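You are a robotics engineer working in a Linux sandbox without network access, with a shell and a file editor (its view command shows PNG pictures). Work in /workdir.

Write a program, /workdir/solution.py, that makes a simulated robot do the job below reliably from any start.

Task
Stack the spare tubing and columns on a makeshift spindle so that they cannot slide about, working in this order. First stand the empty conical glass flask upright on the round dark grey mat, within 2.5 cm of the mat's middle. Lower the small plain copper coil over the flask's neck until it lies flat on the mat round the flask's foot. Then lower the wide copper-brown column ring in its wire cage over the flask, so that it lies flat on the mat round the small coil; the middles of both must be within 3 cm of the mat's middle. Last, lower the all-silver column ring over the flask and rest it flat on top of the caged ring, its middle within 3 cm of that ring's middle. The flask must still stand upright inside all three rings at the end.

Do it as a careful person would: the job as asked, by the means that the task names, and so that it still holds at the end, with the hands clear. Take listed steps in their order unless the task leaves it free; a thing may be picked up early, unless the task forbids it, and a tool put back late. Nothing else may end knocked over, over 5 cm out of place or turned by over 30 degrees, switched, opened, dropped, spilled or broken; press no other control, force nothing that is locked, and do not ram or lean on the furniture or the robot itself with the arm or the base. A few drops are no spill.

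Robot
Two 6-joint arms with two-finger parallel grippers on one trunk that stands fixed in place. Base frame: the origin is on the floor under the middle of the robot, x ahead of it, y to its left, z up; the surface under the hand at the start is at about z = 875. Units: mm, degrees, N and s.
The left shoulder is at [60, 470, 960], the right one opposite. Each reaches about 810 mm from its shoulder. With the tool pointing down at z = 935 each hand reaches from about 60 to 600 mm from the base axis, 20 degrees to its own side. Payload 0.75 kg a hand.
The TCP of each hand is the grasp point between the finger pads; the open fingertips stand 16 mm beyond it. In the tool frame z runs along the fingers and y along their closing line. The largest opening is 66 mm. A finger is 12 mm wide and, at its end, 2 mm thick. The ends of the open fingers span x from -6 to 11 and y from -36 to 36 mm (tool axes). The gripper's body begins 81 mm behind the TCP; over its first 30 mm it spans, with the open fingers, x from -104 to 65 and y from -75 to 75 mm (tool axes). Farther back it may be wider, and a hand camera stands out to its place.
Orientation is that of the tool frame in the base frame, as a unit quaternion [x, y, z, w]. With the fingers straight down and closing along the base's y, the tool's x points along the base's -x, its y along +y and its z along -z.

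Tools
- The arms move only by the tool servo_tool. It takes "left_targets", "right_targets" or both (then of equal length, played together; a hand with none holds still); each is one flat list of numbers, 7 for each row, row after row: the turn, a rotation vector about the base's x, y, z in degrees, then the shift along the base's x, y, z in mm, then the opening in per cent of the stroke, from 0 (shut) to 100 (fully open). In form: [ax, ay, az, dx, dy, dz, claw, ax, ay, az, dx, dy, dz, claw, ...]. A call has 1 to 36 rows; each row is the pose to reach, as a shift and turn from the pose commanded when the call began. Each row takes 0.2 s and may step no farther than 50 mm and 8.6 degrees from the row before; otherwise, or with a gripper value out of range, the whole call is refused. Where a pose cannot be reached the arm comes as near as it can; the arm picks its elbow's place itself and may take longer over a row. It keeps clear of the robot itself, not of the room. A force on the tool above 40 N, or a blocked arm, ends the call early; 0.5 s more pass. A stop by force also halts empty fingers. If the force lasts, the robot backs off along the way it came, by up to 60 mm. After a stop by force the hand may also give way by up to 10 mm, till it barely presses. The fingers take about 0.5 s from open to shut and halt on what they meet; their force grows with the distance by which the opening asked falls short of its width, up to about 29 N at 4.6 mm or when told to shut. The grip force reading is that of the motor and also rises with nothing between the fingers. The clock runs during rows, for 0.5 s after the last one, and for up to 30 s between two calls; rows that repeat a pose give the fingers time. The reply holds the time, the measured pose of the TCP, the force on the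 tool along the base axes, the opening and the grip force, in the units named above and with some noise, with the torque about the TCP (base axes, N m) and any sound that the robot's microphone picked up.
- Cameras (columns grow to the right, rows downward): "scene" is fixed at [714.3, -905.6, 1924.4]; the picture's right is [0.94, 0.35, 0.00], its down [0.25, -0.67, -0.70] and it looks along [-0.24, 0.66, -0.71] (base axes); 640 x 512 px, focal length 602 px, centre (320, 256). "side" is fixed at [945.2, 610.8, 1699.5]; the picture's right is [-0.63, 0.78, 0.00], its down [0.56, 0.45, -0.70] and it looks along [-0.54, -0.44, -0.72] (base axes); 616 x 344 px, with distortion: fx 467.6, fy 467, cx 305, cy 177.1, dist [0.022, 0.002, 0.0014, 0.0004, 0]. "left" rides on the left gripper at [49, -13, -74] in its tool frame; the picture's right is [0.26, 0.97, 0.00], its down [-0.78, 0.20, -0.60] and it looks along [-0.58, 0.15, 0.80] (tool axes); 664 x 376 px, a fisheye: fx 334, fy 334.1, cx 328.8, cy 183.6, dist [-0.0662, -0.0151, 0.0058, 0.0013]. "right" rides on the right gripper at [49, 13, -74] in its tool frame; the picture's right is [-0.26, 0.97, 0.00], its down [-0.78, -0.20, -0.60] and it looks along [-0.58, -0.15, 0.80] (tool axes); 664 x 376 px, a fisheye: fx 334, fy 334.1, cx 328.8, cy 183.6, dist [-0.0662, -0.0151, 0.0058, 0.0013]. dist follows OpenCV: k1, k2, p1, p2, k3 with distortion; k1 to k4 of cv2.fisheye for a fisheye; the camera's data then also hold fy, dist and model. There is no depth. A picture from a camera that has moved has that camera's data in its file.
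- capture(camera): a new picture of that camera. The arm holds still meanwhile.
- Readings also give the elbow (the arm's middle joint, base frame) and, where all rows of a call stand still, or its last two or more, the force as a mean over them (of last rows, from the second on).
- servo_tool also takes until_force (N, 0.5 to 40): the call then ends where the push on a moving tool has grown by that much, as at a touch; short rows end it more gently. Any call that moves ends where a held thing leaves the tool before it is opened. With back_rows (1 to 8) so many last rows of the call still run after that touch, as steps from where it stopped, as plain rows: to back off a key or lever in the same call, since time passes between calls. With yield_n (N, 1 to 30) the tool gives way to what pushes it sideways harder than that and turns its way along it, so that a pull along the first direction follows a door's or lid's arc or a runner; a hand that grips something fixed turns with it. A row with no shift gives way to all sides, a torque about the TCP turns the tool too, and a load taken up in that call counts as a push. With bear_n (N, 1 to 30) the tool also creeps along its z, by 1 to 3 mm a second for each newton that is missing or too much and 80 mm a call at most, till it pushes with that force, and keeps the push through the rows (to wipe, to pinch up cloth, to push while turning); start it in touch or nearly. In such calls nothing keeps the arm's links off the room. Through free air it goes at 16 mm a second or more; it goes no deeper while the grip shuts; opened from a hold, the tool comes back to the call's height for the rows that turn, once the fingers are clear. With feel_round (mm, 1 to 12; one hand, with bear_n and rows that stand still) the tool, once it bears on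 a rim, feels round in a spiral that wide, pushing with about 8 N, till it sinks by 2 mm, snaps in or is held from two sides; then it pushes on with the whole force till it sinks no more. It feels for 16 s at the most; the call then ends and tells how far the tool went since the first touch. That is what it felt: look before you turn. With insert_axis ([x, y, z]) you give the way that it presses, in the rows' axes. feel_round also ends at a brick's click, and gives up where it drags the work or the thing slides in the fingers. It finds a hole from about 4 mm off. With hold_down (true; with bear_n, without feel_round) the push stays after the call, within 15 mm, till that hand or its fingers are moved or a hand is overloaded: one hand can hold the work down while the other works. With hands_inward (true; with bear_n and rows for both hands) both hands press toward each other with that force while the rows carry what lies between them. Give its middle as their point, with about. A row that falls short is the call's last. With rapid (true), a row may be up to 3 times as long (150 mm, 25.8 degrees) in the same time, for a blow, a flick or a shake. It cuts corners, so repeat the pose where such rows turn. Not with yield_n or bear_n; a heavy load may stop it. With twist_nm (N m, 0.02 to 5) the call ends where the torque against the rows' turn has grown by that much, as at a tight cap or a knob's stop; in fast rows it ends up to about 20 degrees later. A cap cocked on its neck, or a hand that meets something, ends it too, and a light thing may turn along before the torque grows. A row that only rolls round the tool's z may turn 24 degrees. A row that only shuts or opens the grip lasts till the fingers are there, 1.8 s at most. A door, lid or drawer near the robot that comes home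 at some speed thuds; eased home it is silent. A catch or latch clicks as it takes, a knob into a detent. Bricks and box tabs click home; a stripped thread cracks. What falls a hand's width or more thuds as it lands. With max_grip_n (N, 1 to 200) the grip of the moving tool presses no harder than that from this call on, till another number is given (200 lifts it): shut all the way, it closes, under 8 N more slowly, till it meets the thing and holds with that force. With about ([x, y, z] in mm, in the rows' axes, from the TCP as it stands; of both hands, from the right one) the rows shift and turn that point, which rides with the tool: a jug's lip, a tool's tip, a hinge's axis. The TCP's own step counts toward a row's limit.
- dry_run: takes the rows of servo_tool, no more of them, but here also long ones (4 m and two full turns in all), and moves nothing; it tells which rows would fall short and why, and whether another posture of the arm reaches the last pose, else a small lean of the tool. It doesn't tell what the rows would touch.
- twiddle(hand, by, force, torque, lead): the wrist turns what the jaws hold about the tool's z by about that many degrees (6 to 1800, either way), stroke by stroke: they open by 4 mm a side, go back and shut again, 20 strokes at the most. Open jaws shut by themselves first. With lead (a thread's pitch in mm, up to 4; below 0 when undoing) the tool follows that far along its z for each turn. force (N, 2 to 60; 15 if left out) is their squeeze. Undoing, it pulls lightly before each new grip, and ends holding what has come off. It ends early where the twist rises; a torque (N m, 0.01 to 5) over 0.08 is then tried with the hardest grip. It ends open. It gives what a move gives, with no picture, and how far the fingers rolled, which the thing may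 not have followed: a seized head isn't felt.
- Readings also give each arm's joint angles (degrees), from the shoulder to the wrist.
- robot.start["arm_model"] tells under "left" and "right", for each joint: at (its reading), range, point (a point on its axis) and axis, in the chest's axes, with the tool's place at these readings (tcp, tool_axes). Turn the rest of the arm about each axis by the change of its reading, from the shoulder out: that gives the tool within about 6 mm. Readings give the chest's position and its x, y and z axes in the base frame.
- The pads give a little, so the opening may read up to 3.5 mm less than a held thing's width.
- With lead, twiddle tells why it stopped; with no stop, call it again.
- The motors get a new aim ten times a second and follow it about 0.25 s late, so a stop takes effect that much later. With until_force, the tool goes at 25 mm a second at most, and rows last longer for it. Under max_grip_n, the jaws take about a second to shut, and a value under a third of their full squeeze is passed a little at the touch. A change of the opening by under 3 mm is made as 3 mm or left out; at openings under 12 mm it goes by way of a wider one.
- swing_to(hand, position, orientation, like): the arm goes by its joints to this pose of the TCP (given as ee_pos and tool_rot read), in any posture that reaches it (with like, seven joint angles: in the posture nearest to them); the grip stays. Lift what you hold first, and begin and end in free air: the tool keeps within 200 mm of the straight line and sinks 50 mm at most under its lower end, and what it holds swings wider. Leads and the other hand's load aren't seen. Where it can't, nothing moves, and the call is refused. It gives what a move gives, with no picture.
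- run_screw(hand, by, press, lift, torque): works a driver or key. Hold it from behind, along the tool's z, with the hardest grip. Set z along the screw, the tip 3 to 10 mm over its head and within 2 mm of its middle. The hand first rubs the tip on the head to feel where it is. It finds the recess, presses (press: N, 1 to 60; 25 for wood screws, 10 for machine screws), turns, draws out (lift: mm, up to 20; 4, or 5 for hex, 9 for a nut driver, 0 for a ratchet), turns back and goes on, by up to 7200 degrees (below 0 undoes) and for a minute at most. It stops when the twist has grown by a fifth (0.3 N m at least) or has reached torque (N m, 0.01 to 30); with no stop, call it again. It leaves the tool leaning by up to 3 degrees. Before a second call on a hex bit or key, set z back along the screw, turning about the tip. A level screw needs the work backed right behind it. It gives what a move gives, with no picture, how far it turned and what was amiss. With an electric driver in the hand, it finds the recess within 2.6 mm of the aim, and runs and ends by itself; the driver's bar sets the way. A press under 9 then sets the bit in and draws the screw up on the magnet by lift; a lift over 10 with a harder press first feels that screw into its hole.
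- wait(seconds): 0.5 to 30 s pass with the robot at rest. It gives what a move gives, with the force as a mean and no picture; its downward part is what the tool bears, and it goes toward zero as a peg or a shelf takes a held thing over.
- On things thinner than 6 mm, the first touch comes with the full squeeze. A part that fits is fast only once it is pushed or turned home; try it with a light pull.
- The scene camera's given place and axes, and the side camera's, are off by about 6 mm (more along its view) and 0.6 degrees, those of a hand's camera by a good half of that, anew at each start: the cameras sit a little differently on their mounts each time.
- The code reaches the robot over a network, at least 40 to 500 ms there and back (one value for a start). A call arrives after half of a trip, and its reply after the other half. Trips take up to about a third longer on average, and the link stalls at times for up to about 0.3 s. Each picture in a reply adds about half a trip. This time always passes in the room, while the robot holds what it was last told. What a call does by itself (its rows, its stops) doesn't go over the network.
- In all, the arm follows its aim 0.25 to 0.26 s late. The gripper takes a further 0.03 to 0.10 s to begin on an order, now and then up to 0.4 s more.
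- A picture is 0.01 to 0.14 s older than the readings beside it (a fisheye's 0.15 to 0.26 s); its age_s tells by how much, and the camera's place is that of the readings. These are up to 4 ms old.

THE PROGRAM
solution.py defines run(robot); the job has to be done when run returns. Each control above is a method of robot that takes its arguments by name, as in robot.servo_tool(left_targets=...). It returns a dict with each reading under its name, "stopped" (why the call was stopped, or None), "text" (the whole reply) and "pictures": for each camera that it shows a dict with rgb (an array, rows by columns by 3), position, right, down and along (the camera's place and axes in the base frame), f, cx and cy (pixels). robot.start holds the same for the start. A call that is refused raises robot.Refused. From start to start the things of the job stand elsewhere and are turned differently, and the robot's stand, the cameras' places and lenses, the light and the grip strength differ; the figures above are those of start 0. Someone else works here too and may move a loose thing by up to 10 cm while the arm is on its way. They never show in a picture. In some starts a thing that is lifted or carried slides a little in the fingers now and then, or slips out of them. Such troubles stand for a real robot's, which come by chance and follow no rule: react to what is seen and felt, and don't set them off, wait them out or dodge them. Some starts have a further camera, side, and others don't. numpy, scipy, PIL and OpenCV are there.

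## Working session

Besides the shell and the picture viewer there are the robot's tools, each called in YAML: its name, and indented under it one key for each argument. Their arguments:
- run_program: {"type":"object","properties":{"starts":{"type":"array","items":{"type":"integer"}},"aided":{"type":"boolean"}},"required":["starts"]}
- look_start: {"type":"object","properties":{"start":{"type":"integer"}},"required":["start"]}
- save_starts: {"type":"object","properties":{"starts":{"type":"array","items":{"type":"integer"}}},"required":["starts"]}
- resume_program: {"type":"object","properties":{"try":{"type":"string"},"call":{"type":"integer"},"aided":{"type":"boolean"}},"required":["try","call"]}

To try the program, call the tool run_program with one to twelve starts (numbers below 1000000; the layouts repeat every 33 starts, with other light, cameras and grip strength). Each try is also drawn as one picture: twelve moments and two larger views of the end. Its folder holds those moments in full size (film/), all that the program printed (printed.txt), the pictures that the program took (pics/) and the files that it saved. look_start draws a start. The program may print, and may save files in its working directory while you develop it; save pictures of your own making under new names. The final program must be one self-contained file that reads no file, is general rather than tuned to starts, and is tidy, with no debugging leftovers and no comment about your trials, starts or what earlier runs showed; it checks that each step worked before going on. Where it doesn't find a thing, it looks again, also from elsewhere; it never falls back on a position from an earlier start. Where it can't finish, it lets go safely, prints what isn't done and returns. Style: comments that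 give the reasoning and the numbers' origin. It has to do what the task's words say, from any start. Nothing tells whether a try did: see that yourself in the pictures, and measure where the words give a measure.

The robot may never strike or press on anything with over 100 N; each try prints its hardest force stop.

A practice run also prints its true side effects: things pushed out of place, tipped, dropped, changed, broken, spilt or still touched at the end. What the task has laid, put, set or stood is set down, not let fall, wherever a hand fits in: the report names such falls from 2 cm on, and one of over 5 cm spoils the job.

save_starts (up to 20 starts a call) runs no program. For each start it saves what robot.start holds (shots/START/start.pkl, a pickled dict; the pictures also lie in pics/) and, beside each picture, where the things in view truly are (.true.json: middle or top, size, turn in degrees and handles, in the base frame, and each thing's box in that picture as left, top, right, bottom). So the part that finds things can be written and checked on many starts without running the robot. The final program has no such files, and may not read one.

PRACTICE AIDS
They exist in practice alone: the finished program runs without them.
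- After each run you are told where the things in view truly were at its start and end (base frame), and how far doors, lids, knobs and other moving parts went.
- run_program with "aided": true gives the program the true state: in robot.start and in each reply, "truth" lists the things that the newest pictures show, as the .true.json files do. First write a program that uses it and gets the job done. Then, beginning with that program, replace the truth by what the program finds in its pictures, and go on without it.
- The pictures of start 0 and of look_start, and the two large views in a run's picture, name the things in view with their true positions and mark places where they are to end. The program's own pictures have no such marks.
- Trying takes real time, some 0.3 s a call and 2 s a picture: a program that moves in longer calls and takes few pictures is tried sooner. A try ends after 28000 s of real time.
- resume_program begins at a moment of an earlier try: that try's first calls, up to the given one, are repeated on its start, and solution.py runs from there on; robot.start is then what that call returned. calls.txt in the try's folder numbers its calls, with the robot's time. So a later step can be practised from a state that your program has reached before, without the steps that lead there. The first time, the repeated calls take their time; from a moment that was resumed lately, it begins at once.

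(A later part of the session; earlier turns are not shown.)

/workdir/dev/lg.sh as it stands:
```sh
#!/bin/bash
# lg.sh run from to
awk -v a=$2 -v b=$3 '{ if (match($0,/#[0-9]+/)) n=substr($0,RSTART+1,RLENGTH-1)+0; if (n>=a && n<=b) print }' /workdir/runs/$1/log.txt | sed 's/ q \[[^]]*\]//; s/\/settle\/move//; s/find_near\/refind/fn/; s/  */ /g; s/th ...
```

```bash
cd /workdir && sed -n 830,1229p dev/sol.py
```

```text
        else:
            poses["mat"] = self.find_near(view, "mat", guess)
            if not found(poses["mat"]):
                return 0, "is not seen to be on the mat"
        self.things.update((name, pose) for name, pose in poses.items() if found(pose, FAIR_MATCH))
        for count, name in enumerate(self.pile):
            pose, (base, allowed) = poses[name], CENTRED_ON[name]
            if not found(pose, FAIR_MATCH) or pose.tilt > 12:  # from above, tilt shows to some 7 degrees
                return count, "is not seen lying flat round the flask"
            if base in poses and apart(pose.place, poses[base].place) > allowed:
                return count, f"is {apart(pose.place, poses[base].place):.0f} mm off the {KINDS[base].label}'s middle"
            if name == "cage" and apart(pose.place, poses["coil"].place) > 20:  # it has 15 mm of play
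                return count, "rests on the coil"
        return len(self.pile), None

    def inspect(self, arm):
        """Tell what in the stack is not as the task asks, if anything; a fault has to show in two views."""
        for lift in (110, 150):
            count, fault = self.first_fault(arm, self.look_down(arm, self.things["flask"].place, lift))
            if fault is None:
                break
        self.sound = count
        return fault and f"the {KINDS[self.pile[count]].label} {fault}"

    # ----------------------------------------------------------------------------- planning

    def plan(self, arm, name, hold, place, lift=60, spare=0, axis=UP):
        """(cost, azimuth) of the best way to hold a thing at a place and up to `lift` above it."""
        roll = arm.joints(arm.place, arm.axes)[5]
        others = [(pose.place, KINDS[other]) for other, pose in self.things.items() if other not in (name, "mat")]
        options = []
        for azimuth in range(0, 360, 5):
            low, axes = hand_pose(hold, place, azimuth, axis)
            cost = arm.strain(low, axes, spare) + arm.strain(low + lift * UP, axes, spare)
            cost += abs(arm.joints(low, axes)[5] - roll) / 200
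            points = low + HAND @ axes.T
            cost += (max(BENCH + 5 - points[:, 2].min(), 0) / 3) ** 2
            for middle, kind in others:
                if apart(middle, place) > 30:
                    beside = kind.radius + 30 - apart(points, middle)
                    above = middle[2] + kind.height + 20 - points[:, 2]
                    cost += (max(np.minimum(beside, above).max(), 0) / 10) ** 2
                elif kind.radius < KINDS[name].wall:  # a finger has to fit in between it and the ring
                    cost += (max(kind.radius + 20 - apart(low, middle), 0) / 4) ** 2
            # Racks and the press stand behind the things, so the hand keeps to the robot's side.
            cost += (max(points[:, 0].max() - place[0] - 30, 0) / 30) ** 2
            options.append((cost, azimuth))
        return min(options)

    def azimuth(self, arm, name, hold, place, lift=60, axis=UP):
        cost, azimuth = self.plan(arm, name, hold, place, lift, 0, axis)
        if not np.isfinite(cost):
            raise Setback(f"the {arm.side} hand does not reach that far with the {KINDS[name].label}")
        return azimuth

    def cost(self, arm, name, place, lift=60, axis=UP):
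        """As seen from afar, when 15 mm of reach are kept in hand for the error of the place."""
        return self.plan(arm, name, arm.usual_hold(name), place, lift, 15, axis)[0]

    def goal(self, name):
        """Roughly where a thing belongs, and how far above that it has to get first."""
        if name == "flask":
            return at_height(self.things["mat"].place, BENCH + 3), KINDS[name].headroom
        return at_height(self.things["flask"].place, BENCH + RESTS_AT[name]), OVER_LIP + 3 - RESTS_AT[name]

    def free_place(self, name, arms):
        """A free spot off the mat, not far from the thing, that these arms reach."""
        mat, start, radius = self.things["mat"].place, self.things[name].place, KINDS[name].radius
        # The bench is known to be there, and clear of clutter, as far as the things themselves reach.
        near = min(pose.place[0] - KINDS[n].radius for n, pose in self.things.items())
        far = mat[0] + KINDS["mat"].radius
        options = []
        for distance in np.array([100, 120, 140, 220, 300, 340]) + radius:
            for angle in range(0, 360, 10):
                place = at_height(mat + distance * about_z(angle)[:, 0], BENCH)
                if near < place[0] - radius and place[0] + radius < far and abs(place[1]) + radius < 620 and all(
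                        apart(pose.place, place) > KINDS[n].radius + radius + 20
                        for n, pose in self.things.items() if n not in (name, "mat")):
                    cost = sum(self.cost(arm, name, place) for arm in arms) + apart(place, start) / 100
                    options.append((cost, *place))
        if not options or not np.isfinite(min(options)[0]):
            raise Setback(f"there is no free spot within reach for the {KINDS[name].label}")
        return np.array(min(options)[1:])

    def clear_height(self, place, axes):
        """The least height of the TCP at which the hand and what it holds clear all else here."""
        _, name, hold = self.held
        kind, points = KINDS[name], HAND @ axes.T
        droop = kind.radius * np.linalg.norm((axes @ hold.axes)[:2, 2])  # of its lowest edge, when it is tilted
        underside = axes @ hold.place - droop * UP
        heights = [BENCH + kind.headroom + 10 - underside[2]]
        for other, pose in self.things.items():
            # A place that the other hand or a fixed camera has measured may be off by 25 mm.  To
            # brush the low coil does no harm, though, while a higher way is a risk to the flask.
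            top, radius = pose.place[2] + KINDS[other].height, KINDS[other].radius + 25 * (other != "coil")
            if other != name:
                heights.extend(top + 15 - points[apart(place + points, pose.place) < radius + 15, 2])
                # A touch tips the flask over, and play in the joints can tilt a ring by 7 degrees,
                # which lowers its far side by a quarter of its radius.
                berth = kind.radius / 4 * (other == "flask")
                if apart(place + underside, pose.place) < radius + kind.radius + berth:
                    heights.append(top + kind.headroom + berth - underside[2])
        return max(heights)

    # ------------------------------------------------------------------------------- moving

    def park(self, arm):
        """Fold an arm in front of its shoulder, out of the other's way and the cameras' view."""
        place = arm.shoulder + [260, 0, 140]
        if np.linalg.norm(arm.place - place) > 60:
            arm.rise(TRAVEL)
            arm.move(place, about_z(-60 * arm.sign) @ FINGERS_DOWN, step=35)

    def make_way(self, arm):
        for other in self.arms:
            if other is not arm:
                self.park(other)

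    def pick(self, arm, name):
        kind, hold = KINDS[name], arm.usual_hold(name)

        def grip_pose(azimuth):
            pose = self.things[name]
            target, axes = hand_pose(hold, pose.place, azimuth, axis)
            target = pose.place + turn(between(axis, pose.axes[:, 2])) @ (target - pose.place)
            if name == "silver" and "cage" in self.pile and apart(pose.place, self.things["cage"].place) < 40:
                target = target + 9 * UP  # less deep, or the fingertips catch the cage too
            return target, axes

        self.make_way(arm)
        # Look from high up, from just above it and with the fingers round it: it may have been moved.
        for _ in range(5):
            arm.rise(TRAVEL)
            place, axis = self.things[name].place, self.things[name].rest_axis
            nested = any(apart(place, self.things[n].place) < kind.wall for n in self.pile if n != name)
            arm.opening = kind.width + 18 if nested else kind.opening
            azimuth = self.azimuth(arm, name, hold, place, axis=axis)
            for height, allowed in ((None, 40), (45, 12), (0, 8)):
                aimed, (target, axes) = self.things[name].place, grip_pose(azimuth)
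                if height is None:
                    arm.move(arm.within_reach(at_height(target, TRAVEL), axes), axes, step=35)
                else:
                    arm.settle(target + height * axis, axes, *((25, 5) if height else (12, 3)))
                pose = self.sight(arm, name)
                if apart(pose.place, aimed) > allowed or np.linalg.norm(between(axis, pose.rest_axis)) > 15:
                    break
            else:
                break
        else:
            raise Setback(f"the {kind.label} is not where it was seen a moment before")
        target, axes = grip_pose(azimuth)
        if name == "coil":  # it is so low that the fingertips go right down, and only just off the bench again
            arm.feel_down(target - 4.5 * UP, axes)
            for _ in range(3):
                arm.move(at_height(target, arm.place[2] + 1.5), axes)
                if arm.push < 3:
                    break
        elif np.linalg.norm(target - arm.place) > 3:
            arm.settle(target, axes)
        pose = self.things[name]
        hold = pose.within(arm.place, arm.axes)
        arm.grip(0)
        if arm.width < kind.width / 2 and name in self.astray:  # a poor match was taken for it
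            raise self.miss(name)
        if not kind.width / 2 < arm.width < kind.width + 12:
            raise Setback(f"the fingers shut to {arm.width:.0f} mm, which is not the {kind.label}")
        self.held, self.fumbles = (arm, name, hold), 0
        if name in self.pile:
            self.pile.remove(name)
        arm.move(arm.place + 15 * UP, step=8)
        # The pads turn a ring a little as they shut, until its wall lies flat between them.
        self.check_hold(arm.look(), doubt(pose.place - target, 2, swing=6, shift=3))

    def route(self, place, azimuth):
        """Poses that take the held thing to above a place, all the way no higher than need be: it may slip."""
        arm, _, hold = self.held
        target, axes = hand_pose(hold, place, azimuth)
        way = [(arm.place, arm.axes)] + arm.line(at_height(target, arm.place[2]), axes, 22, hold.place)
        heights = np.array([self.clear_height(*pose) for pose in way])
        heights = np.minimum(np.maximum.accumulate(heights), np.maximum.accumulate(heights[::-1])[::-1])
        path, z = [], arm.place[2]
        for (point, axes), here, ahead in zip(way, heights, [*heights[1:], heights[-1]]):
            z = max(here, z - 25) if path else z
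            path.append((at_height(point, z), axes))
            while z < max(here, ahead - 10) - 1:  # straight up before what is in the way
                z = min(z + 25, max(here, ahead))
                path.append((at_height(point, z), axes))
        return [(arm.within_reach(point, axes), axes) for point, axes in path[1:]]

    def travel(self, place, azimuth):
        arm, name, _ = self.held
        for _ in range(40):
            path = self.route(place, azimuth)
            # Once it has slid down, the flask's foot pushes the mat along, so it is looked at every 40 mm.
            stage = [pose for pose in path if name != "flask" or apart(pose[0], arm.place) < 40]
            arm.follow(stage)
            if len(stage) == len(path):
                return
            self.check_hold(arm.look())
        raise Setback(f"the {arm.side} hand makes no headway")

    def carry(self, place, azimuth, step):
        """Take the held thing straight to a place near by, level."""
        arm, _, hold = self.held
        arm.settle(*hand_pose(hold, place, azimuth), step, 4)

    def set_down(self, place, azimuth):
        """Lower the held thing until it is borne."""
        arm, name, hold = self.held
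        self.carry(place + 9 * UP, azimuth, 10)
        gap = arm.feel_down(*hand_pose(hold, place, azimuth))
        if gap > 8:
            raise Setback(f"the {KINDS[name].label} meets something {gap:.0f} mm above its place")

    def let_go(self, z):
        """Open the fingers round what now rests at this height, and draw them out."""
        arm, name, hold = self.held
        self.things[name], self.held = lying_at(hold.moved(arm.place, arm.axes).place, z), None
        self.astray.discard(name)
        arm.grip(arm.width + (20 if name == "flask" else 10))
        arm.move(arm.place + 45 * UP, step=12)
        arm.rise(TRAVEL + 20)

    def put_on_bench(self, place):
        arm, name, hold = self.held
        azimuth = self.azimuth(arm, name, hold, place)
        self.travel(place, azimuth)
        self.check_hold(arm.look())
        self.set_down(place, azimuth)
        self.let_go(BENCH)

    def put_aside(self):
        if self.held is not None:
            arm, name, hold = self.held
            self.things[name] = hold.moved(arm.place, arm.axes)
            self.put_on_bench(self.free_place(name, [arm]))

    def fetch(self, name):
        """Pick a thing up with a hand that can stack it; the other hand passes it on if need be."""
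        pose = self.things[name]
        take = [self.cost(arm, name, pose.place, axis=pose.rest_axis) for arm in self.arms]
        put = [self.cost(arm, name, *self.goal(name)) for arm in self.arms]
        giver = taker = self.arms[int(np.argmin(np.add(take, put)))]
        if not np.isfinite(np.add(take, put).min()):
            # Beyond the reach of both, the nearer hand has a try: the cost keeps some reach in hand.
            giver, taker = (min(zip(costs, [apart(arm.shoulder, place) for arm in self.arms], self.arms))[2]
                            for costs, place in ((take, pose.place), (put, self.goal(name)[0])))
        if giver is not taker:
            spot = self.free_place(name, self.arms)
            self.pick(giver, name)
            self.put_on_bench(spot)
        self.pick(taker, name)

    def aim(self, name, view):
        """Exactly where the held thing belongs, as this view shows it."""
        arm, _, hold = self.held
        if name == "flask":
            return self.things["mat"].place + 3 * UP
        middle = flask = self.things["flask"].place
        if name != "coil":
            below = ORDER[ORDER.index(name) - 1]
            ring = self.refind(view, below, Pose(flask, np.eye(3)), tip=0.7, slide=7, shift=1.5)
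            if not found(ring):
                raise Setback(f"the {KINDS[below].label} is not seen round the flask")
            if name == "silver":
                return at_height(ring.place, flask[2] + KINDS["cage"].height)
            middle = (flask + ring.place) / 2
        # The coil has 17 mm of play round the foot, the caged ring 15 round the coil.  Part of it goes
        # to the finger inside, and part to the gripper's rail, which passes 12 mm behind the neck.
        outward = -np.sign(hold.place[1]) * arm.axes[:, 1]
        backward = unit(at_height(-arm.axes[:, 2], 0))
        return at_height(middle + 4 * outward + 5 * backward, flask[2])

    def stack(self):
        """Put the held thing in its place in the stack."""
        arm, name, _ = self.held
        anchor = "mat" if name == "flask" else "flask"
        # Stop short, back from the goal and toward the fingers by these shares of a ring's radius (for
        # the flask, of the coil's): from there neither the held thing nor the fingers hide much of it.
        radius = KINDS[name].wall or KINDS["coil"].wall
        for back, aside in ((0.85, 0.55), (0.75, 0.7)) * 2:
            aimed, lift = self.goal(name)
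            azimuth = self.azimuth(arm, name, self.held[2], aimed, lift)
            self.travel(aimed + radius * about_z(azimuth) @ [back, -arm.sign * aside, 0], azimuth)
            view = arm.look()
            self.check_hold(view)
            pose = self.find_near(view, anchor, self.things[anchor])
            if found(pose):
                pose = arm.level_by(view, pose)
                moved = apart(pose.place, aimed) > 35  # the two hands' measurements differ by up to 25
                if moved and anchor == "flask":
                    raise Setback("the flask has been moved from its place on the mat")
                self.things[anchor] = pose
                if not moved:
                    break
        else:
            raise self.miss(anchor)
        place = self.aim(name, view)
        if name != "flask":
            foot = self.things["flask"].place[2]
            self.carry(at_height(place, foot + OVER_LIP), azimuth, 25)
            # Look once more with the ring round the neck, where there is still much room.
            self.carry(at_height(place, foot + 58), azimuth, 15)
            view = arm.look()
            self.check_hold(view)
            place = self.aim(name, view)
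        self.set_down(place, azimuth)
        self.pile.append(name)
        self.let_go(place[2])
        fault = self.inspect(arm)
        if fault:
            raise Setback(fault)

    # ------------------------------------------------------------------------- the whole job

    def work(self):
        """Go on from the present state until the stack stands."""
        while self.sound < len(ORDER):
            name = ORDER[self.sound]
            if self.lost - self.astray:
                self.survey()
            if self.lost or self.shaken or (self.held is not None and self.held[1] != name):
                self.put_aside()
            if self.lost:
                self.sweep()
            for needed in ("mat", "flask", name):
                if needed in self.lost:
                    raise Setback(f"the {KINDS[needed].label} is nowhere to be seen")
            # What has fallen on or near the mat, and what lies over a misplaced thing, has to go first.
            in_the_way = self.pile[self.sound + 1:] + [
                other for other in ORDER if other in self.astray - self.lost - {name}
                and apart(self.things[other].place, self.things["mat"].place) < 250]
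            if self.shaken:
                if self.pile:
                    self.inspect(self.nearest_arm(self.things["flask"].place))
                self.shaken = False
            elif in_the_way:
                self.fetch(in_the_way[-1])
                self.shaken = True
            else:
                if self.held is None:
                    self.fetch(name)
                self.stack()

    def take_stock(self):
        """After a setback: let what has fallen come to rest, and draw an empty hand clear."""
        reply = self.robot.wait(seconds=1)
        for arm in self.arms:
            arm.take_readings(reply)
        if self.held is not None:
            arm, name, hold = self.held
            self.fumbles += 1
            if arm.width < KINDS[name].width / 2:
                self.things[name], self.held = lying_at(hold.moved(arm.place, arm.axes).place), None
                if KINDS[name].wall:
                    self.astray.add(name)
                    self.lost.add(name)
            # A fall may upset the stack, and a fault in it may be what keeps a thing from its place.
            self.shaken |= self.held is None or self.fumbles > 1
        for arm in self.free_arms():
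            if arm.place[2] < TRAVEL - 20:
                arm.grip(arm.width + 10)
                arm.rise(TRAVEL, step=15)

    def lower_here(self):
        """The last resort for a held thing: straight down until it is borne."""
        if self.held is not None:
            arm, _, hold = self.held
            arm.feel_down(arm.place - (hold.moved(arm.place, arm.axes).place[2] - BENCH) * UP, arm.axes)
            self.let_go(BENCH)

    def withdraw(self):
        for arm in self.free_arms():
            self.park(arm)


def run(robot):
    job, setbacks = Job(robot), []

    def attempt(*steps):
        try:
            for step in steps:
                step()
            return True
        except (Setback, robot.Refused) as why:
            print("Setback:", why)
            setbacks.append("".join(filter(str.isalpha, str(why))))  # the same, whatever the figures
            return False

    done = attempt(job.work)
    # The same setback over and over will not go away, and each new try is a risk to what stands.
    while not done and len(setbacks) < 16 and setbacks.count(setbacks[-1]) < 4:
        done = attempt(job.take_stock, job.work)
    if not done and not attempt(job.take_stock, job.put_aside):
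        attempt(job.take_stock, job.lower_here)
    attempt(job.withdraw)
    if done:
        print("The stack stands.")
    else:
        print("Not done, or not seen to be right:", ", ".join(KINDS[name].label for name in ORDER[job.sound:]))
```

```bash
cd /workdir && dev/lg.sh 029_start129 100 214 220
```

```text
 fit#100 fetch/pick/check_hold silver [ 398.9 -278.8 878. ] d[ 1.8 -7.8 -8.4] tilt [-0.9 1.8] m 0.39 s 0.53 true-off [-12.1 -16.8 -6. ] t2
#101 146s stack/travel r n24 [ 320.8 -291.8 958.1] F [-1.2 -0.9 -1.9] w 0.0 25.5 stopped in row 5 (right hand): the held thing left the tool;  flask:332,-5,878,t0 silver:404,-271,875,t0 
!! stack/travel the right arm was stopped: stopped in row 5 (right hand): the held thing left the tool; 
#102 148s take_stock r n0 [ 320.7 -292. 958.3] F [-1.3 -3.8 -1.4] w 0.0 25.6 flask:332,-5,878,t0 silver:404,-271,875,t0 
#103 149s take_stock/grip r n3 [ 320.9 -292.1 958.2] F [-0.4 2.7 0.6] w 10.1 0.1 flask:332,-5,878,t0 silver:404,-271,875,t0 
#104 152s take_stock/rise/move r n7 [ 322.3 -291.3 1033.4] F [ 2. 0.6 -7.8] w 10.1 0.1 flask:332,-5,878,t0 silver:404,-271,875,t0 
#105 154s sweep/look_down/move r n9 [ 379.9 -248.6 1112. ] F [ 0.6 2.7 -5.4] w 65.5 0.0 flask:332,-5,878,t0 silver:404,-271,875,t0 
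 fit#106 sweep/find_fallen/refind cage [312.5 -44.7 844.5] d[-21.8 -47.9 -28.7] tilt [-6.4 0.7] m 0.03 s 0.35 true-off [-13.5 -43.7 -33.5] t0
 fit#106 sweep/find_fallen/refind silver [337.6 -38.8 878.5] d[24.6 2.1 0.2] tilt [-6.3 0.1] m 0.15 s 0.25 true-off [-66.4 232.2 3.5] t0
 fit#106 sweep/find_fallen silver [ 407. -253.9 875.2] d[23.8 -4.9 0.2] tilt [7.8 1. ] m 0.42 s 0.82 true-off [ 3. 17.1 0.2] t0
 fit#106 sweep/find_fallen silver [ 407. -253.9 875.3] d[-0.7 0.6 0.3] tilt [7.7 1.2] m 0.42 s 0.82 true-off [ 3. 17.1 0.3] t0
 fit#106 sweep/find_fallen silver [ 462. -116.2 919. ] d[-2.7 -2.7 6.7] tilt [ 2.6 -11. ] m 0.09 s 0.70 true-off [ 58. 154.8 44. ] t0
 fit#106 sweep/find_fallen silver [ 519.5 -150.1 909.7] d[ 3.8 -0.6 -2.6] tilt [-21.3 -31.1] m 0.08 s 0.86 true-off [115.5 120.9 34.7] t0
 fit#106 sweep/find_fallen silver [ 407. -253.9 875.3] d[ 0. -0. 0.2] tilt [8. 1.2] m 0.42 s 0.82 true-off [ 3. 17.1 0.3] t0
 fit#106 sweep/find_fallen silver [ 407. -253.9 875.3] d[-0. 0. 0.] tilt [8. 1.2] m 0.42 s 0.82 true-off [ 3. 17.1 0.3] t0
 fit#106 sweep/find_fallen silver [ 461.5 -116.9 920.1] d[-0.5 -0.7 1.1] tilt [ 2.3 -10.1] m 0.09 s 0.70 true-off [ 57.5 154.1 45.1] t0
 fit#106 sweep/find_fallen silver [ 523.4 -149. 905.3] d[ 3.9 1.2 -4.4] tilt [-19. -32.2] m 0.08 s 0.86 true-off [119.4 122. 30.3] t0
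#107 163s inspect/look_down/move r n12 [ 339.8 -1.7 1065.5] F [ -6.4 -16.9 -6.4] w 65.5 0.1 flask:332,-5,878,t0 silver:404,-271,875,t0 
 fit#108 inspect/first_fault/fn flask [333.8 9.9 875.1] d[-6.3 10.1 3. ] tilt [ 6.8 -0.6] m 0.47 s 1.00 true-off [ 1.8 14.9 -2.9] t0
 fit#108 inspect/first_fault/refind coil [329.1 -9.8 877.6] d[-2.6 2.9 2.5] tilt [1.6 2.4] m 0.42 s 1.00 true-off [ 0.1 -6.8 -0.4] t0
 fit#108 inspect/first_fault/refind cage [326.2 -8.5 876.4] d[-5.5 4.1 1.3] tilt [0.1 0. ] m 0.45 s 0.93 true-off [ 0.2 -7.5 -1.6] t0
 fit#108 inspect/first_fault/refind mat [326.9 -15.5 878.2] d[-4.8 -2.9 6.1] tilt [2.8 0.2] m 0.22 s 0.62 true-off [-1.1 -7.5 3.7] t0
#109 168s fetch/pick/move r n16 [ 332.4 -287.6 1042.3] F [7.8 8.8 0.4] w 37.4 0.0 flask:332,-5,878,t0 silver:404,-271,875,t0 
 fit#110 fetch/pick/sight/refind silver [ 359.8 -284.1 865.1] d[-47.2 -30.2 -10.2] tilt [-1.6 12.5] m 0.35 s 0.64 true-off [-44.2 -13.1 -9.9] t0
 fit#110 fetch/pick/sight silver [ 359.9 -284.1 865.6] d[0.1 0. 0.5] tilt [-2.2 13.2] m 0.34 s 0.64 true-off [-44.1 -13.1 -9.4] t0
#111 170s fetch/pick/move r n4 [ 292.5 -312.4 1036.6] F [10.3 9.9 1. ] w 37.4 0.0 flask:332,-5,878,t0 silver:404,-271,875,t0 
 fit#112 fetch/pick/sight/refind silver [ 359.6 -282.3 858.3] d[-0.2 1.9 -6.8] tilt [-1.6 12.3] m 0.40 s 0.60 true-off [-44.4 -11.3 -16.7] t0
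 fit#112 fetch/pick/sight silver [ 359.6 -282.3 858.1] d[ 0. -0. -0.2] tilt [-1.7 12.2] m 0.40 s 0.60 true-off [-44.4 -11.3 -16.9] t0
#113 172s fetch/pick r n5 [ 299.9 -310.6 944.1] F [0.1 2. 6.3] w 37.4 0.1 flask:332,-5,878,t0 silver:404,-271,875,t0 
 fit#114 fetch/pick/sight/refind silver [ 377.1 -285.3 861.8] d[17.5 -3. 3.5] tilt [-0.5 8.5] m 0.32 s 0.63 true-off [-26.9 -14.3 -13.2] t0
 fit#114 fetch/pick/sight silver [ 377.1 -285.3 861.8] d[ 0. -0. -0.] tilt [-0.5 8.5] m 0.32 s 0.63 true-off [-26.9 -14.3 -13.2] t0
#115 174s fetch/pick/rise/move r n5 [ 301.6 -309.6 1032. ] F [ 2.3 1.1 -7.8] w 37.4 0.1 flask:332,-5,878,t0 silver:404,-271,875,t0 
#116 176s fetch/pick/move r n3 [ 306.2 -308.8 1035.5] F [ 3.5 3.7 -4.4] w 37.4 0.0 flask:332,-5,878,t0 silver:404,-271,875,t0 
 fit#117 fetch/pick/sight/refind silver [ 359.3 -281.8 860.2] d[-17.8 3.4 -1.7] tilt [-1. 12.8] m 0.40 s 0.60 true-off [-44.7 -10.8 -14.8] t0
 fit#117 fetch/pick/sight silver [ 359.3 -281.8 860.2] d[-0. -0. 0.1] tilt [-1. 12.9] m 0.40 s 0.60 true-off [-44.7 -10.8 -14.8] t0
#118 178s fetch/pick r n5 [ 295.7 -306.5 946.8] F [0.9 0.7 5.6] w 37.4 0.1 flask:332,-5,878,t0 silver:404,-271,875,t0 
 fit#119 fetch/pick/sight/refind silver [ 373.6 -287.3 860.1] d[14.3 -5.4 -0.1] tilt [-0.3 9.5] m 0.36 s 0.61 true-off [-30.4 -16.3 -14.9] t0
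 fit#119 fetch/pick/sight silver [ 373.6 -287.3 860. ] d[ 0. -0. -0.1] tilt [-0.3 9.5] m 0.36 s 0.61 true-off [-30.4 -16.3 -15. ] t0
#120 180s fetch/pick/rise/move r n5 [ 296.7 -304.5 1032.7] F [ 2.5 0.6 -8.5] w 37.4 0.0 flask:332,-5,878,t0 silver:404,-271,875,t0 
#121 182s fetch/pick/move r n3 [ 300. -296.3 1034.5] F [-8.3 -8.7 -5.2] w 37.4 0.1 flask:332,-5,878,t0 silver:404,-271,875,t0 
 fit#122 fetch/pick/sight/refind silver [ 353.3 -279.2 859.3] d[-20.3 8. -0.8] tilt [-0.8 14.3] m 0.36 s 0.57 true-off [-50.7 -8.2 -15.7] t0
 fit#122 fetch/pick/sight silver [ 355.2 -278. 864. ] d[1.9 1.2 4.7] tilt [ 3.1 11.4] m 0.37 s 0.59 true-off [-48.8 -7. -11. ] t0
#123 184s fetch/pick r n5 [ 289.1 -290.4 948.6] F [2.4 0.2 6.7] w 37.4 0.1 flask:332,-5,878,t0 silver:404,-271,875,t0 
 fit#124 fetch/pick/sight/refind silver [ 369.5 -284.9 858.8] d[16.2 -5.7 -0.5] tilt [ 0.5 10.9] m 0.38 s 0.60 true-off [-34.5 -13.9 -16.2] t0
 fit#124 fetch/pick/sight silver [ 369.5 -284.9 858.8] d[ 0. -0. -0.] tilt [ 0.5 10.9] m 0.38 s 0.60 true-off [-34.5 -13.9 -16.2] t0
#125 186s fetch/pick/rise/move r n5 [ 289.6 -288.8 1033.2] F [ 1.8 2.2 -6.5] w 37.4 0.0 flask:332,-5,878,t0 silver:404,-271,875,t0 
#126 187s fetch/pick/move r n2 [ 296. -288.4 1034.9] F [ -8.4 -10.8 -5.1] w 37.4 0.1 flask:332,-5,878,t0 silver:404,-271,875,t0 
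 fit#127 fetch/pick/sight/refind silver [ 352.9 -276.6 861.7] d[-16.5 8.3 2.9] tilt [ 2.3 12.4] m 0.40 s 0.59 true-off [-51.1 -5.6 -13.3] t0
 fit#127 fetch/pick/sight silver [ 353.3 -276.2 863.4] d[0.4 0.4 1.7] tilt [ 3.4 12. ] m 0.40 s 0.59 true-off [-50.7 -5.2 -11.6] t0
#128 190s fetch/pick r n5 [ 289. -281.4 947.3] F [1.8 0.4 5.9] w 37.4 0.1 flask:332,-5,878,t0 silver:404,-271,875,t0 
 fit#129 fetch/pick/sight/refind silver [ 368.8 -282.3 859.4] d[15.9 -5.8 -2.3] tilt [ 1.1 11.5] m 0.38 s 0.60 true-off [-35.2 -11.3 -15.6] t0
 fit#129 fetch/pick/sight silver [ 368.8 -282.4 859.3] d[ 0. -0. -0.1] tilt [ 1.1 11.5] m 0.38 s 0.60 true-off [-35.2 -11.4 -15.7] t0
!! fetch/pick the silver ring is not where it was seen a moment before
#130 192s take_stock r n0 [ 288.7 -281.5 946.8] F [1.1 0. 4.9] w 37.4 0.0 flask:332,-5,878,t0 silver:404,-271,875,t0 
#131 193s take_stock/grip r n3 [ 289.1 -281.4 946. ] F [3.5 1.3 4.3] w 47.6 0.1 flask:332,-5,878,t0 silver:404,-271,875,t0 
#132 195s take_stock/rise/move r n7 [ 290.7 -280.4 1037.2] F [ 0.7 1.6 -8.6] w 47.6 0.0 flask:332,-5,878,t0 silver:404,-271,875,t0 
#133 196s fetch/pick/move r n2 [ 294.9 -292.8 1035.3] F [ 7.9 11.7 3.4] w 37.4 0.1 flask:332,-5,878,t0 silver:404,-271,875,t0 
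 fit#134 fetch/pick/sight/refind silver [ 353.4 -278.3 859. ] d[-15.4 4. -0.4] tilt [-0.8 14.4] m 0.38 s 0.58 true-off [-50.6 -7.3 -16. ] t0
 fit#134 fetch/pick/sight silver [ 353.4 -278.3 859. ] d[-0. -0. 0.] tilt [-0.9 14.5] m 0.38 s 0.58 true-off [-50.6 -7.3 -16. ] t0
#135 199s fetch/pick r n5 [ 290.8 -292.2 946.1] F [1.8 0.6 5.5] w 37.4 0.1 flask:332,-5,878,t0 silver:404,-271,875,t0 
 fit#136 fetch/pick/sight/refind silver [ 371.3 -283.1 860.3] d[18. -4.7 1.3] tilt [ 0.7 10.8] m 0.37 s 0.59 true-off [-32.7 -12.1 -14.7] t0
 fit#136 fetch/pick/sight silver [ 371.4 -283.1 860.3] d[ 0. -0. 0.] tilt [ 0.7 10.8] m 0.37 s 0.59 true-off [-32.6 -12.1 -14.7] t0
#137 201s fetch/pick/rise/move r n5 [ 292.8 -290.8 1032.7] F [ 1.9 0.6 -7.9] w 37.4 0.0 flask:332,-5,878,t0 silver:404,-271,875,t0 
#138 202s fetch/pick/move r n3 [ 300.1 -306.7 1036.6] F [ 8. 12.2 2.9] w 37.4 0.0 flask:332,-5,878,t0 silver:404,-271,875,t0 
 fit#139 fetch/pick/sight/refind silver [ 357.9 -280.7 859.7] d[-13.4 2.3 -0.6] tilt [-1.1 13.2] m 0.40 s 0.61 true-off [-46.1 -9.7 -15.3] t0
 fit#139 fetch/pick/sight silver [ 357.9 -280.8 859.7] d[-0. -0. -0.] tilt [-1.2 13.2] m 0.40 s 0.61 true-off [-46.1 -9.8 -15.3] t0
#140 205s fetch/pick r n5 [ 296.5 -304.7 945.1] F [2. 0. 6.4] w 37.4 0.1 flask:332,-5,878,t0 silver:404,-271,875,t0 
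 fit#141 fetch/pick/sight/refind silver [ 374.6 -285.6 861.2] d[16.7 -4.8 1.5] tilt [-0.2 9.4] m 0.34 s 0.62 true-off [-29.4 -14.6 -13.8] t0
 fit#141 fetch/pick/sight silver [ 374.7 -285.7 860.9] d[ 0.1 -0.1 -0.3] tilt [-0.2 9.3] m 0.34 s 0.62 true-off [-29.3 -14.7 -14.1] t0
#142 207s fetch/pick/rise/move r n5 [ 297.5 -302.5 1035.2] F [ 0.7 1.1 -8.3] w 37.4 0.1 flask:332,-5,878,t0 silver:404,-271,875,t0 
#143 208s fetch/pick/move r n2 [ 304.2 -310.1 1037. ] F [8.3 9.4 2.1] w 37.4 0.0 flask:332,-5,878,t0 silver:404,-271,875,t0 
 fit#144 fetch/pick/sight/refind silver [ 357.8 -281.8 859.8] d[-16.8 3.8 -1.4] tilt [-1. 13.2] m 0.40 s 0.59 true-off [-46.2 -10.8 -15.2] t0
 fit#144 fetch/pick/sight silver [ 357.8 -281.8 859.8] d[-0. -0. 0.] tilt [-1. 13.2] m 0.40 s 0.59 true-off [-46.2 -10.8 -15.2] t0
#145 210s fetch/pick r n5 [ 295.4 -306.7 942.9] F [1.6 0.6 5.8] w 37.4 0.0 flask:332,-5,878,t0 silver:404,-271,875,t0 
 fit#146 fetch/pick/sight/refind silver [ 374.5 -286.6 860.4] d[16.7 -4.7 0.6] tilt [-0.4 9.5] m 0.35 s 0.61 true-off [-29.5 -15.6 -14.6] t0
 fit#146 fetch/pick/sight silver [ 374.5 -286.6 860.4] d[ 0. -0. -0.1] tilt [-0.4 9.5] m 0.35 s 0.61 true-off [-29.5 -15.6 -14.6] t0
#147 213s fetch/pick/rise/move r n5 [ 297.4 -304.2 1033.6] F [ 1.6 1.1 -8.4] w 37.4 0.1 flask:332,-5,878,t0 silver:404,-271,875,t0 
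#148 214s fetch/pick/move r n2 [ 302.4 -303.4 1035. ] F [-7.5 -8.1 -4.4] w 37.4 0.2 flask:332,-5,878,t0 silver:404,-271,875,t0 
 fit#149 fetch/pick/sight/refind silver [ 355.4 -280.6 859.8] d[-19.2 6. -0.7] tilt [-0.5 14.1] m 0.37 s 0.57 true-off [-48.6 -9.6 -15.2] t0
 fit#149 fetch/pick/sight silver [ 355.3 -280.6 859.8] d[-0. -0. 0.1] tilt [-0.5 14.2] m 0.37 s 0.57 true-off [-48.7 -9.6 -15.2] t0
#150 216s fetch/pick r n5 [ 292. -299.2 947.9] F [1.8 1. 5.9] w 37.4 0.0 flask:332,-5,878,t0 silver:404,-271,875,t0 
 fit#151 fetch/pick/sight/refind silver [ 371.6 -286.1 859.5] d[16.2 -5.5 -0.3] tilt [ 0. 10.3] m 0.36 s 0.60 true-off [-32.4 -15.1 -15.5] t0
 fit#151 fetch/pick/sight silver [ 371.6 -286.1 859.4] d[ 0. -0. -0.1] tilt [ 0. 10.3] m 0.36 s 0.60 true-off [-32.4 -15.1 -15.6] t0
#152 218s fetch/pick/rise/move r n5 [ 292.4 -297.6 1034.4] F [ 1.6 0.8 -8.2] w 37.4 0.1 flask:332,-5,878,t0 silver:404,-271,875,t0 
#153 219s fetch/pick/move r n2 [ 298.5 -294.8 1034.4] F [-8.3 -9. -4.7] w 37.4 0.1 flask:332,-5,878,t0 silver:404,-271,875,t0 
 fit#154 fetch/pick/sight/refind silver [ 353.5 -279. 858.7] d[-18.1 7. -0.8] tilt [-0.5 14.3] m 0.39 s 0.59 true-off [-50.5 -8. -16.3] t0
 fit#154 fetch/pick/sight silver [ 353.4 -279. 858.7] d[-0. -0. 0.] tilt [-0.6 14.4] m 0.39 s 0.59 true-off [-50.6 -8. -16.3] t0
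#155 222s fetch/pick r n5 [ 289.1 -292.1 948.1] F [1.1 1. 6.2] w 37.4 0.1 flask:332,-5,878,t0 silver:404,-271,875,t0 
 fit#156 fetch/pick/sight/refind silver [ 370.2 -284.5 858.9] d[16.8 -5.5 0.2] tilt [ 0.6 10.8] m 0.38 s 0.60 true-off [-33.8 -13.5 -16.1] t0
 fit#156 fetch/pick/sight silver [ 370.2 -284.6 858.8] d[ 0. -0. -0.1] tilt [ 0.6 10.8] m 0.38 s 0.60 true-off [-33.8 -13.6 -16.2] t0
!! fetch/pick the silver ring is not where it was seen a moment before
#157 224s take_stock r n0 [ 288.8 -292.2 947.7] F [ 0.5 -0.6 4.7] w 37.4 0.0 flask:332,-5,878,t0 silver:404,-271,875,t0 
#158 225s take_stock/grip r n3 [ 288.4 -292.2 946.7] F [-1.6 -2.6 2.6] w 47.6 0.1 flask:332,-5,878,t0 silver:404,-271,875,t0 
#159 227s take_stock/rise/move r n7 [ 288.7 -289.4 1034.3] F [ 1.3 0.2 -7.3] w 47.6 0.1 flask:332,-5,878,t0 silver:404,-271,875,t0 
#160 228s fetch/pick/move r n2 [ 296.9 -287.8 1034.8] F [-7.5 -9.4 -5.6] w 37.4 0.0 flask:332,-5,878,t0 silver:404,-271,875,t0 
 fit#161 fetch/pick/sight/refind silver [ 353.3 -276.1 863.1] d[-16.9 8.4 4.2] tilt [ 3. 12.2] m 0.37 s 0.60 true-off [-50.7 -5.1 -11.9] t0
 fit#161 fetch/pick/sight silver [ 353.4 -276. 863.5] d[0.1 0.1 0.4] tilt [ 3.4 12.1] m 0.37 s 0.60 true-off [-50.6 -5. -11.5] t0
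#162 230s fetch/pick r n5 [ 288.3 -282.5 948.9] F [1.7 0.2 5.8] w 37.4 0.0 flask:332,-5,878,t0 silver:404,-271,875,t0 
 fit#163 fetch/pick/sight/refind silver [ 368.6 -282.7 859.1] d[15.2 -6.6 -4. ] tilt [ 1.1 11.5] m 0.38 s 0.60 true-off [-35.4 -11.7 -15.9] t0
 fit#163 fetch/pick/sight silver [ 368.6 -282.7 859.1] d[ 0. -0. -0.1] tilt [ 1.1 11.5] m 0.38 s 0.60 true-off [-35.4 -11.7 -15.9] t0
#164 232s fetch/pick/rise/move r n5 [ 290.1 -280.4 1034. ] F [ 1.4 1.5 -7.6] w 37.4 0.1 flask:332,-5,878,t0 silver:404,-271,875,t0 
#165 234s fetch/pick/move r n2 [ 296.3 -293.3 1036.3] F [ 8.6 11.9 4. ] w 37.4 0.0 flask:332,-5,878,t0 silver:404,-271,875,t0 
 fit#166 fetch/pick/sight/refind silver [ 353.1 -277.7 859.3] d[-15.5 5. 0.1] tilt [-0.7 14.5] m 0.38 s 0.58 true-off [-50.9 -6.7 -15.7] t0
 fit#166 fetch/pick/sight silver [ 353.1 -277.8 859.2] d[-0. -0. -0.] tilt [-0.8 14.6] m 0.38 s 0.58 true-off [-50.9 -6.8 -15.8] t0
#167 236s fetch/pick r n5 [ 290.9 -291.8 946.1] F [1.4 1. 6.3] w 37.4 0.0 flask:332,-5,878,t0 silver:404,-271,875,t0 
 fit#168 fetch/pick/sight/refind silver [ 371.1 -283.3 860.1] d[18. -5.5 0.8] tilt [ 0.6 10.8] m 0.38 s 0.61 true-off [-32.9 -12.3 -14.9] t0
 fit#168 fetch/pick/sight silver [ 371.1 -283.3 860. ] d[ 0. -0. -0.1] tilt [ 0.6 10.7] m 0.38 s 0.61 true-off [-32.9 -12.3 -15. ] t0
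#169 238s fetch/pick/rise/move r n5 [ 290.7 -289.2 1033.7] F [ 1.5 1.2 -8.5] w 37.4 0.1 flask:332,-5,878,t0 silver:404,-271,875,t0 
#170 239s fetch/pick/move r n3 [ 301.2 -307.1 1037. ] F [ 8.7 12.1 4.9] w 37.4 0.1 flask:332,-5,878,t0 silver:404,-271,875,t0 
 fit#171 fetch/pick/sight/refind silver [ 358. -281. 860.1] d[-13.1 2.3 0. ] tilt [-1.5 13.2] m 0.40 s 0.61 true-off [-46. -10. -14.9] t0
 fit#171 fetch/pick/sight silver [ 358. -281. 860.1] d[-0. -0. -0.] tilt [-1.6 13.3] m 0.40 s 0.61 true-off [-46. -10. -14.9] t0
#172 242s fetch/pick r n5 [ 297.6 -305.1 945.6] F [1.6 0.6 6.8] w 37.4 0.0 flask:332,-5,878,t0 silver:404,-271,875,t0 
 fit#173 fetch/pick/sight/refind silver [ 375. -284.9 861.4] d[16.9 -4. 1.3] tilt [-0.1 9.3] m 0.34 s 0.62 true-off [-29. -13.9 -13.6] t0
 fit#173 fetch/pick/sight silver [ 375. -285. 861.3] d[ 0. -0. -0.1] tilt [-0.1 9.2] m 0.34 s 0.62 true-off [-29. -14. -13.7] t0
#174 244s fetch/pick/rise/move r n5 [ 298.2 -304.3 1032.6] F [ 0.7 1.1 -8.2] w 37.4 0.1 flask:332,-5,878,t0 silver:404,-271,875,t0 
#175 245s fetch/pick/move r n2 [ 303.8 -308.5 1035.9] F [ 0.6 1.2 -6.7] w 37.4 0.1 flask:332,-5,878,t0 silver:404,-271,875,t0 
 fit#176 fetch/pick/sight/refind silver [ 357.9 -281.8 860.4] d[-17. 3.1 -0.9] tilt [-1. 13.2] m 0.39 s 0.59 true-off [-46.1 -10.8 -14.6] t0
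 fit#176 fetch/pick/sight silver [ 357.9 -281.8 860.5] d[-0. -0. 0.1] tilt [-1. 13.3] m 0.39 s 0.59 true-off [-46.1 -10.8 -14.5] t0
#177 247s fetch/pick r n5 [ 295.9 -306.1 946.1] F [0.6 0.6 5.3] w 37.4 0.0 flask:332,-5,878,t0 silver:404,-271,875,t0 
 fit#178 fetch/pick/sight/refind silver [ 373.7 -287. 860.1] d[15.8 -5.2 -0.4] tilt [-0.4 9.6] m 0.36 s 0.62 true-off [-30.3 -16. -14.9] t0
 fit#178 fetch/pick/sight silver [ 373.7 -287. 860. ] d[ 0. -0. -0.1] tilt [-0.4 9.5] m 0.36 s 0.62 true-off [-30.3 -16. -15. ] t0
#179 249s fetch/pick/rise/move r n5 [ 296.9 -304.8 1035.6] F [ 1.9 0.2 -7.8] w 37.4 0.1 flask:332,-5,878,t0 silver:404,-271,875,t0 
#180 250s fetch/pick/move r n3 [ 300.2 -296.3 1035. ] F [-8.4 -9.6 -5.5] w 37.4 0.0 flask:332,-5,878,t0 silver:404,-271,875,t0 
 fit#181 fetch/pick/sight/refind silver [ 353.4 -279.5 859.3] d[-20.3 7.5 -0.8] tilt [ 0. 13.9] m 0.37 s 0.58 true-off [-50.6 -8.5 -15.7] t0
 fit#181 fetch/pick/sight silver [ 353.6 -279.4 859.6] d[0.2 0.1 0.4] tilt [ 0.2 13.6] m 0.37 s 0.58 true-off [-50.4 -8.4 -15.4] t0
#182 253s fetch/pick r n5 [ 289.7 -291.7 947.4] F [2.7 0.8 6.5] w 37.4 0.0 flask:332,-5,878,t0 silver:404,-271,875,t0 
 fit#183 fetch/pick/sight/refind silver [ 369.7 -285.1 859.1] d[16.4 -5.7 -0.2] tilt [ 0.5 11. ] m 0.39 s 0.60 true-off [-34.3 -14.1 -15.9] t0
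 fit#183 fetch/pick/sight silver [ 369.7 -285.1 859. ] d[ 0. -0. -0.] tilt [ 0.5 11. ] m 0.39 s 0.60 true-off [-34.3 -14.1 -16. ] t0
!! fetch/pick the silver ring is not where it was seen a moment before
#184 255s take_stock r n0 [ 289.4 -291.8 947. ] F [-0.1 -0.2 5. ] w 37.4 0.1 flask:332,-5,878,t0 silver:404,-271,875,t0 
#185 256s take_stock/grip r n3 [ 289. -291.8 946.3] F [-0.4 -1. 4.9] w 47.6 0.1 flask:332,-5,878,t0 silver:404,-271,875,t0 
#186 258s take_stock/rise/move r n7 [ 289.4 -290. 1033.8] F [ 0.3 1.1 -8. ] w 47.6 0.0 flask:332,-5,878,t0 silver:404,-271,875,t0 
#187 260s fetch/pick/move r n2 [ 297.2 -294.9 1035.8] F [-9.1 -9.5 -4.5] w 37.4 0.1 flask:332,-5,878,t0 silver:404,-271,875,t0 
 fit#188 fetch/pick/sight/refind silver [ 353.2 -278.5 859. ] d[-16.5 6.6 -0.1] tilt [-0.5 14.4] m 0.37 s 0.58 true-off [-50.8 -7.5 -16. ] t0
 fit#188 fetch/pick/sight silver [ 353.2 -278.6 859. ] d[-0. -0. 0.] tilt [-0.6 14.5] m 0.37 s 0.58 true-off [-50.8 -7.6 -16. ] t0
#189 262s fetch/pick r n5 [ 290.9 -290.3 948. ] F [0.7 0.3 5.9] w 37.4 0.0 flask:332,-5,878,t0 silver:404,-271,875,t0 
 fit#190 fetch/pick/sight/refind silver [ 370. -283.6 859.5] d[16.8 -5.1 0.5] tilt [ 0.6 10.8] m 0.38 s 0.60 true-off [-34. -12.6 -15.5] t0
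 fit#190 fetch/pick/sight silver [ 370. -283.7 859.4] d[ 0. -0. -0.1] tilt [ 0.6 10.8] m 0.38 s 0.60 true-off [-34. -12.7 -15.6] t0
#191 264s fetch/pick/rise/move r n5 [ 291.2 -288.8 1033.4] F [ 1.6 1.1 -8.8] w 37.4 0.0 flask:332,-5,878,t0 silver:404,-271,875,t0 
#192 265s fetch/pick/move r n2 [ 296.3 -293.5 1034.6] F [ 0.3 2.6 -6.6] w 37.4 0.0 flask:332,-5,878,t0 silver:404,-271,875,t0 
 fit#193 fetch/pick/sight/refind silver [ 353.4 -278.5 859.3] d[-16.5 5.2 -0.2] tilt [-0.9 14.6] m 0.39 s 0.57 true-off [-50.6 -7.5 -15.7] t0
 fit#193 fetch/pick/sight silver [ 353.4 -278.5 859.3] d[-0. -0. 0.] tilt [-1. 14.7] m 0.39 s 0.57 true-off [-50.6 -7.5 -15.7] t0
#194 267s fetch/pick r n5 [ 291.1 -290.1 949.7] F [0.5 0.5 6.1] w 37.4 0.1 flask:332,-5,878,t0 silver:404,-271,875,t0 
 fit#195 fetch/pick/sight/refind silver [ 370. -284. 859.4] d[16.6 -5.5 0.1] tilt [ 0.6 10.7] m 0.38 s 0.61 true-off [-34. -13. -15.6] t0
 fit#195 fetch/pick/sight silver [ 370. -284. 859.4] d[ 0. -0. -0.1] tilt [ 0.6 10.7] m 0.38 s 0.61 true-off [-34. -13. -15.6] t0
#196 270s fetch/pick/rise/move r n5 [ 292.2 -289. 1031.4] F [ 1.1 1.2 -7.4] w 37.4 0.0 flask:332,-5,878,t0 silver:404,-271,875,t0 
#197 271s fetch/pick/move r n2 [ 297. -293.7 1036.6] F [ 0.6 1.5 -8. ] w 37.4 0.1 flask:332,-5,878,t0 silver:404,-271,875,t0 
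 fit#198 fetch/pick/sight/refind silver [ 352.8 -278.5 859.2] d[-17.2 5.5 -0.3] tilt [-0.9 14.5] m 0.39 s 0.59 true-off [-51.2 -7.5 -15.8] t0
 fit#198 fetch/pick/sight silver [ 352.8 -278.5 859.2] d[-0. -0. 0.] tilt [-1. 14.6] m 0.39 s 0.59 true-off [-51.2 -7.5 -15.8] t0
#199 273s fetch/pick r n5 [ 289. -290.2 946.9] F [2.7 0.9 5.6] w 37.4 0.0 flask:332,-5,878,t0 silver:404,-271,875,t0 
 fit#200 fetch/pick/sight/refind silver [ 370. -284.7 859. ] d[17.2 -6.2 -0.1] tilt [ 0.5 11. ] m 0.38 s 0.61 true-off [-34. -13.7 -16. ] t0
 fit#200 fetch/pick/sight silver [ 370. -284.7 859. ] d[ 0. -0. -0.1] tilt [ 0.5 10.9] m 0.38 s 0.61 true-off [-34. -13.7 -16. ] t0
#201 275s fetch/pick/rise/move r n5 [ 291. -287.4 1035.3] F [ 0.8 1.2 -8.1] w 37.4 0.1 flask:332,-5,878,t0 silver:404,-271,875,t0 
#202 276s fetch/pick/move r n2 [ 297. -295.6 1034.6] F [ 9.6 12.1 2. ] w 37.4 0.1 flask:332,-5,878,t0 silver:404,-271,875,t0 
 fit#203 fetch/pick/sight/refind silver [ 353.5 -278.5 859.4] d[-16.5 6.2 0.3] tilt [-0.5 14.6] m 0.37 s 0.57 true-off [-50.5 -7.5 -15.6] t0
 fit#203 fetch/pick/sight silver [ 353.4 -278.5 859.4] d[-0. -0. 0.] tilt [-0.6 14.7] m 0.37 s 0.57 true-off [-50.6 -7.5 -15.6] t0
#204 278s fetch/pick r n5 [ 290.7 -291.1 947.4] F [ 2. -0.1 6.1] w 37.4 0.1 flask:332,-5,878,t0 silver:404,-271,875,t0 
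 fit#205 fetch/pick/sight/refind silver [ 370.5 -283.9 859.4] d[17.1 -5.4 0.1] tilt [ 0.6 10.7] m 0.37 s 0.60 true-off [-33.5 -12.9 -15.6] t0
 fit#205 fetch/pick/sight silver [ 370.6 -283.9 859.4] d[ 0. -0. -0.1] tilt [ 0.6 10.7] m 0.37 s 0.60 true-off [-33.4 -12.9 -15.6] t0
#206 281s fetch/pick/rise/move r n5 [ 291. -288.3 1033.2] F [ 0.7 1.1 -7.7] w 37.4 0.1 flask:332,-5,878,t0 silver:404,-271,875,t0 
#207 282s fetch/pick/move r n2 [ 296.6 -294.1 1036.2] F [ 1.3 3.6 -6.8] w 37.4 0.1 flask:332,-5,878,t0 silver:404,-271,875,t0 
 fit#208 fetch/pick/sight/refind silver [ 353.3 -278.6 859.1] d[-17.3 5.3 -0.3] tilt [-0.9 14.4] m 0.38 s 0.57 true-off [-50.7 -7.6 -15.9] t0
 fit#208 fetch/pick/sight silver [ 353.2 -278.6 859.2] d[-0. -0. 0.] tilt [-1. 14.5] m 0.39 s 0.57 true-off [-50.8 -7.6 -15.8] t0
#209 284s fetch/pick r n5 [ 290.5 -291.2 947.9] F [1.4 0.5 6. ] w 37.4 0.0 flask:332,-5,878,t0 silver:404,-271,875,t0 
 fit#210 fetch/pick/sight/refind silver [ 370.3 -283.9 859.4] d[17. -5.3 0.3] tilt [ 0.5 10.8] m 0.39 s 0.60 true-off [-33.7 -12.9 -15.6] t0
 fit#210 fetch/pick/sight silver [ 370.3 -283.9 859.3] d[ 0. -0. -0.] tilt [ 0.5 10.8] m 0.39 s 0.60 true-off [-33.7 -12.9 -15.7] t0
!! fetch/pick the silver ring is not where it was seen a moment before
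#211 286s take_stock r n0 [ 290.2 -291.3 947.4] F [ 0.1 -0.4 5.2] w 37.4 0.1 flask:332,-5,878,t0 silver:404,-271,875,t0 
#212 288s take_stock/grip r n3 [ 290. -291. 947.] F [ 0.4 -0.2 4.8] w 47.6 0.0 flask:332,-5,878,t0 silver:404,-271,875,t0 
#213 290s take_stock/rise/move r n7 [ 292.1 -289.6 1032.9] F [ 0.6 1.4 -8.7] w 47.6 0.0 flask:332,-5,878,t0 silver:404,-271,875,t0 
#214 292s withdraw/park/move r n10 [ 319.8 -471.7 1103.7] F [ 2.9 1.1 -5.6] w 47.6 0.1 flask:332,-5,878,t0 silver:404,-271,875,t0 
END {'flask': ([332.0, -5.0, 931.0], 0), 'mat': ([328.0, -8.0, 876.0], 0), 'coil': ([329.0, -3.0, 886.0], 0), 'cage': ([326.0, -1.0, 895.0], 0), 'silver': ([404.0, -271.0, 892.0], 0)}
```

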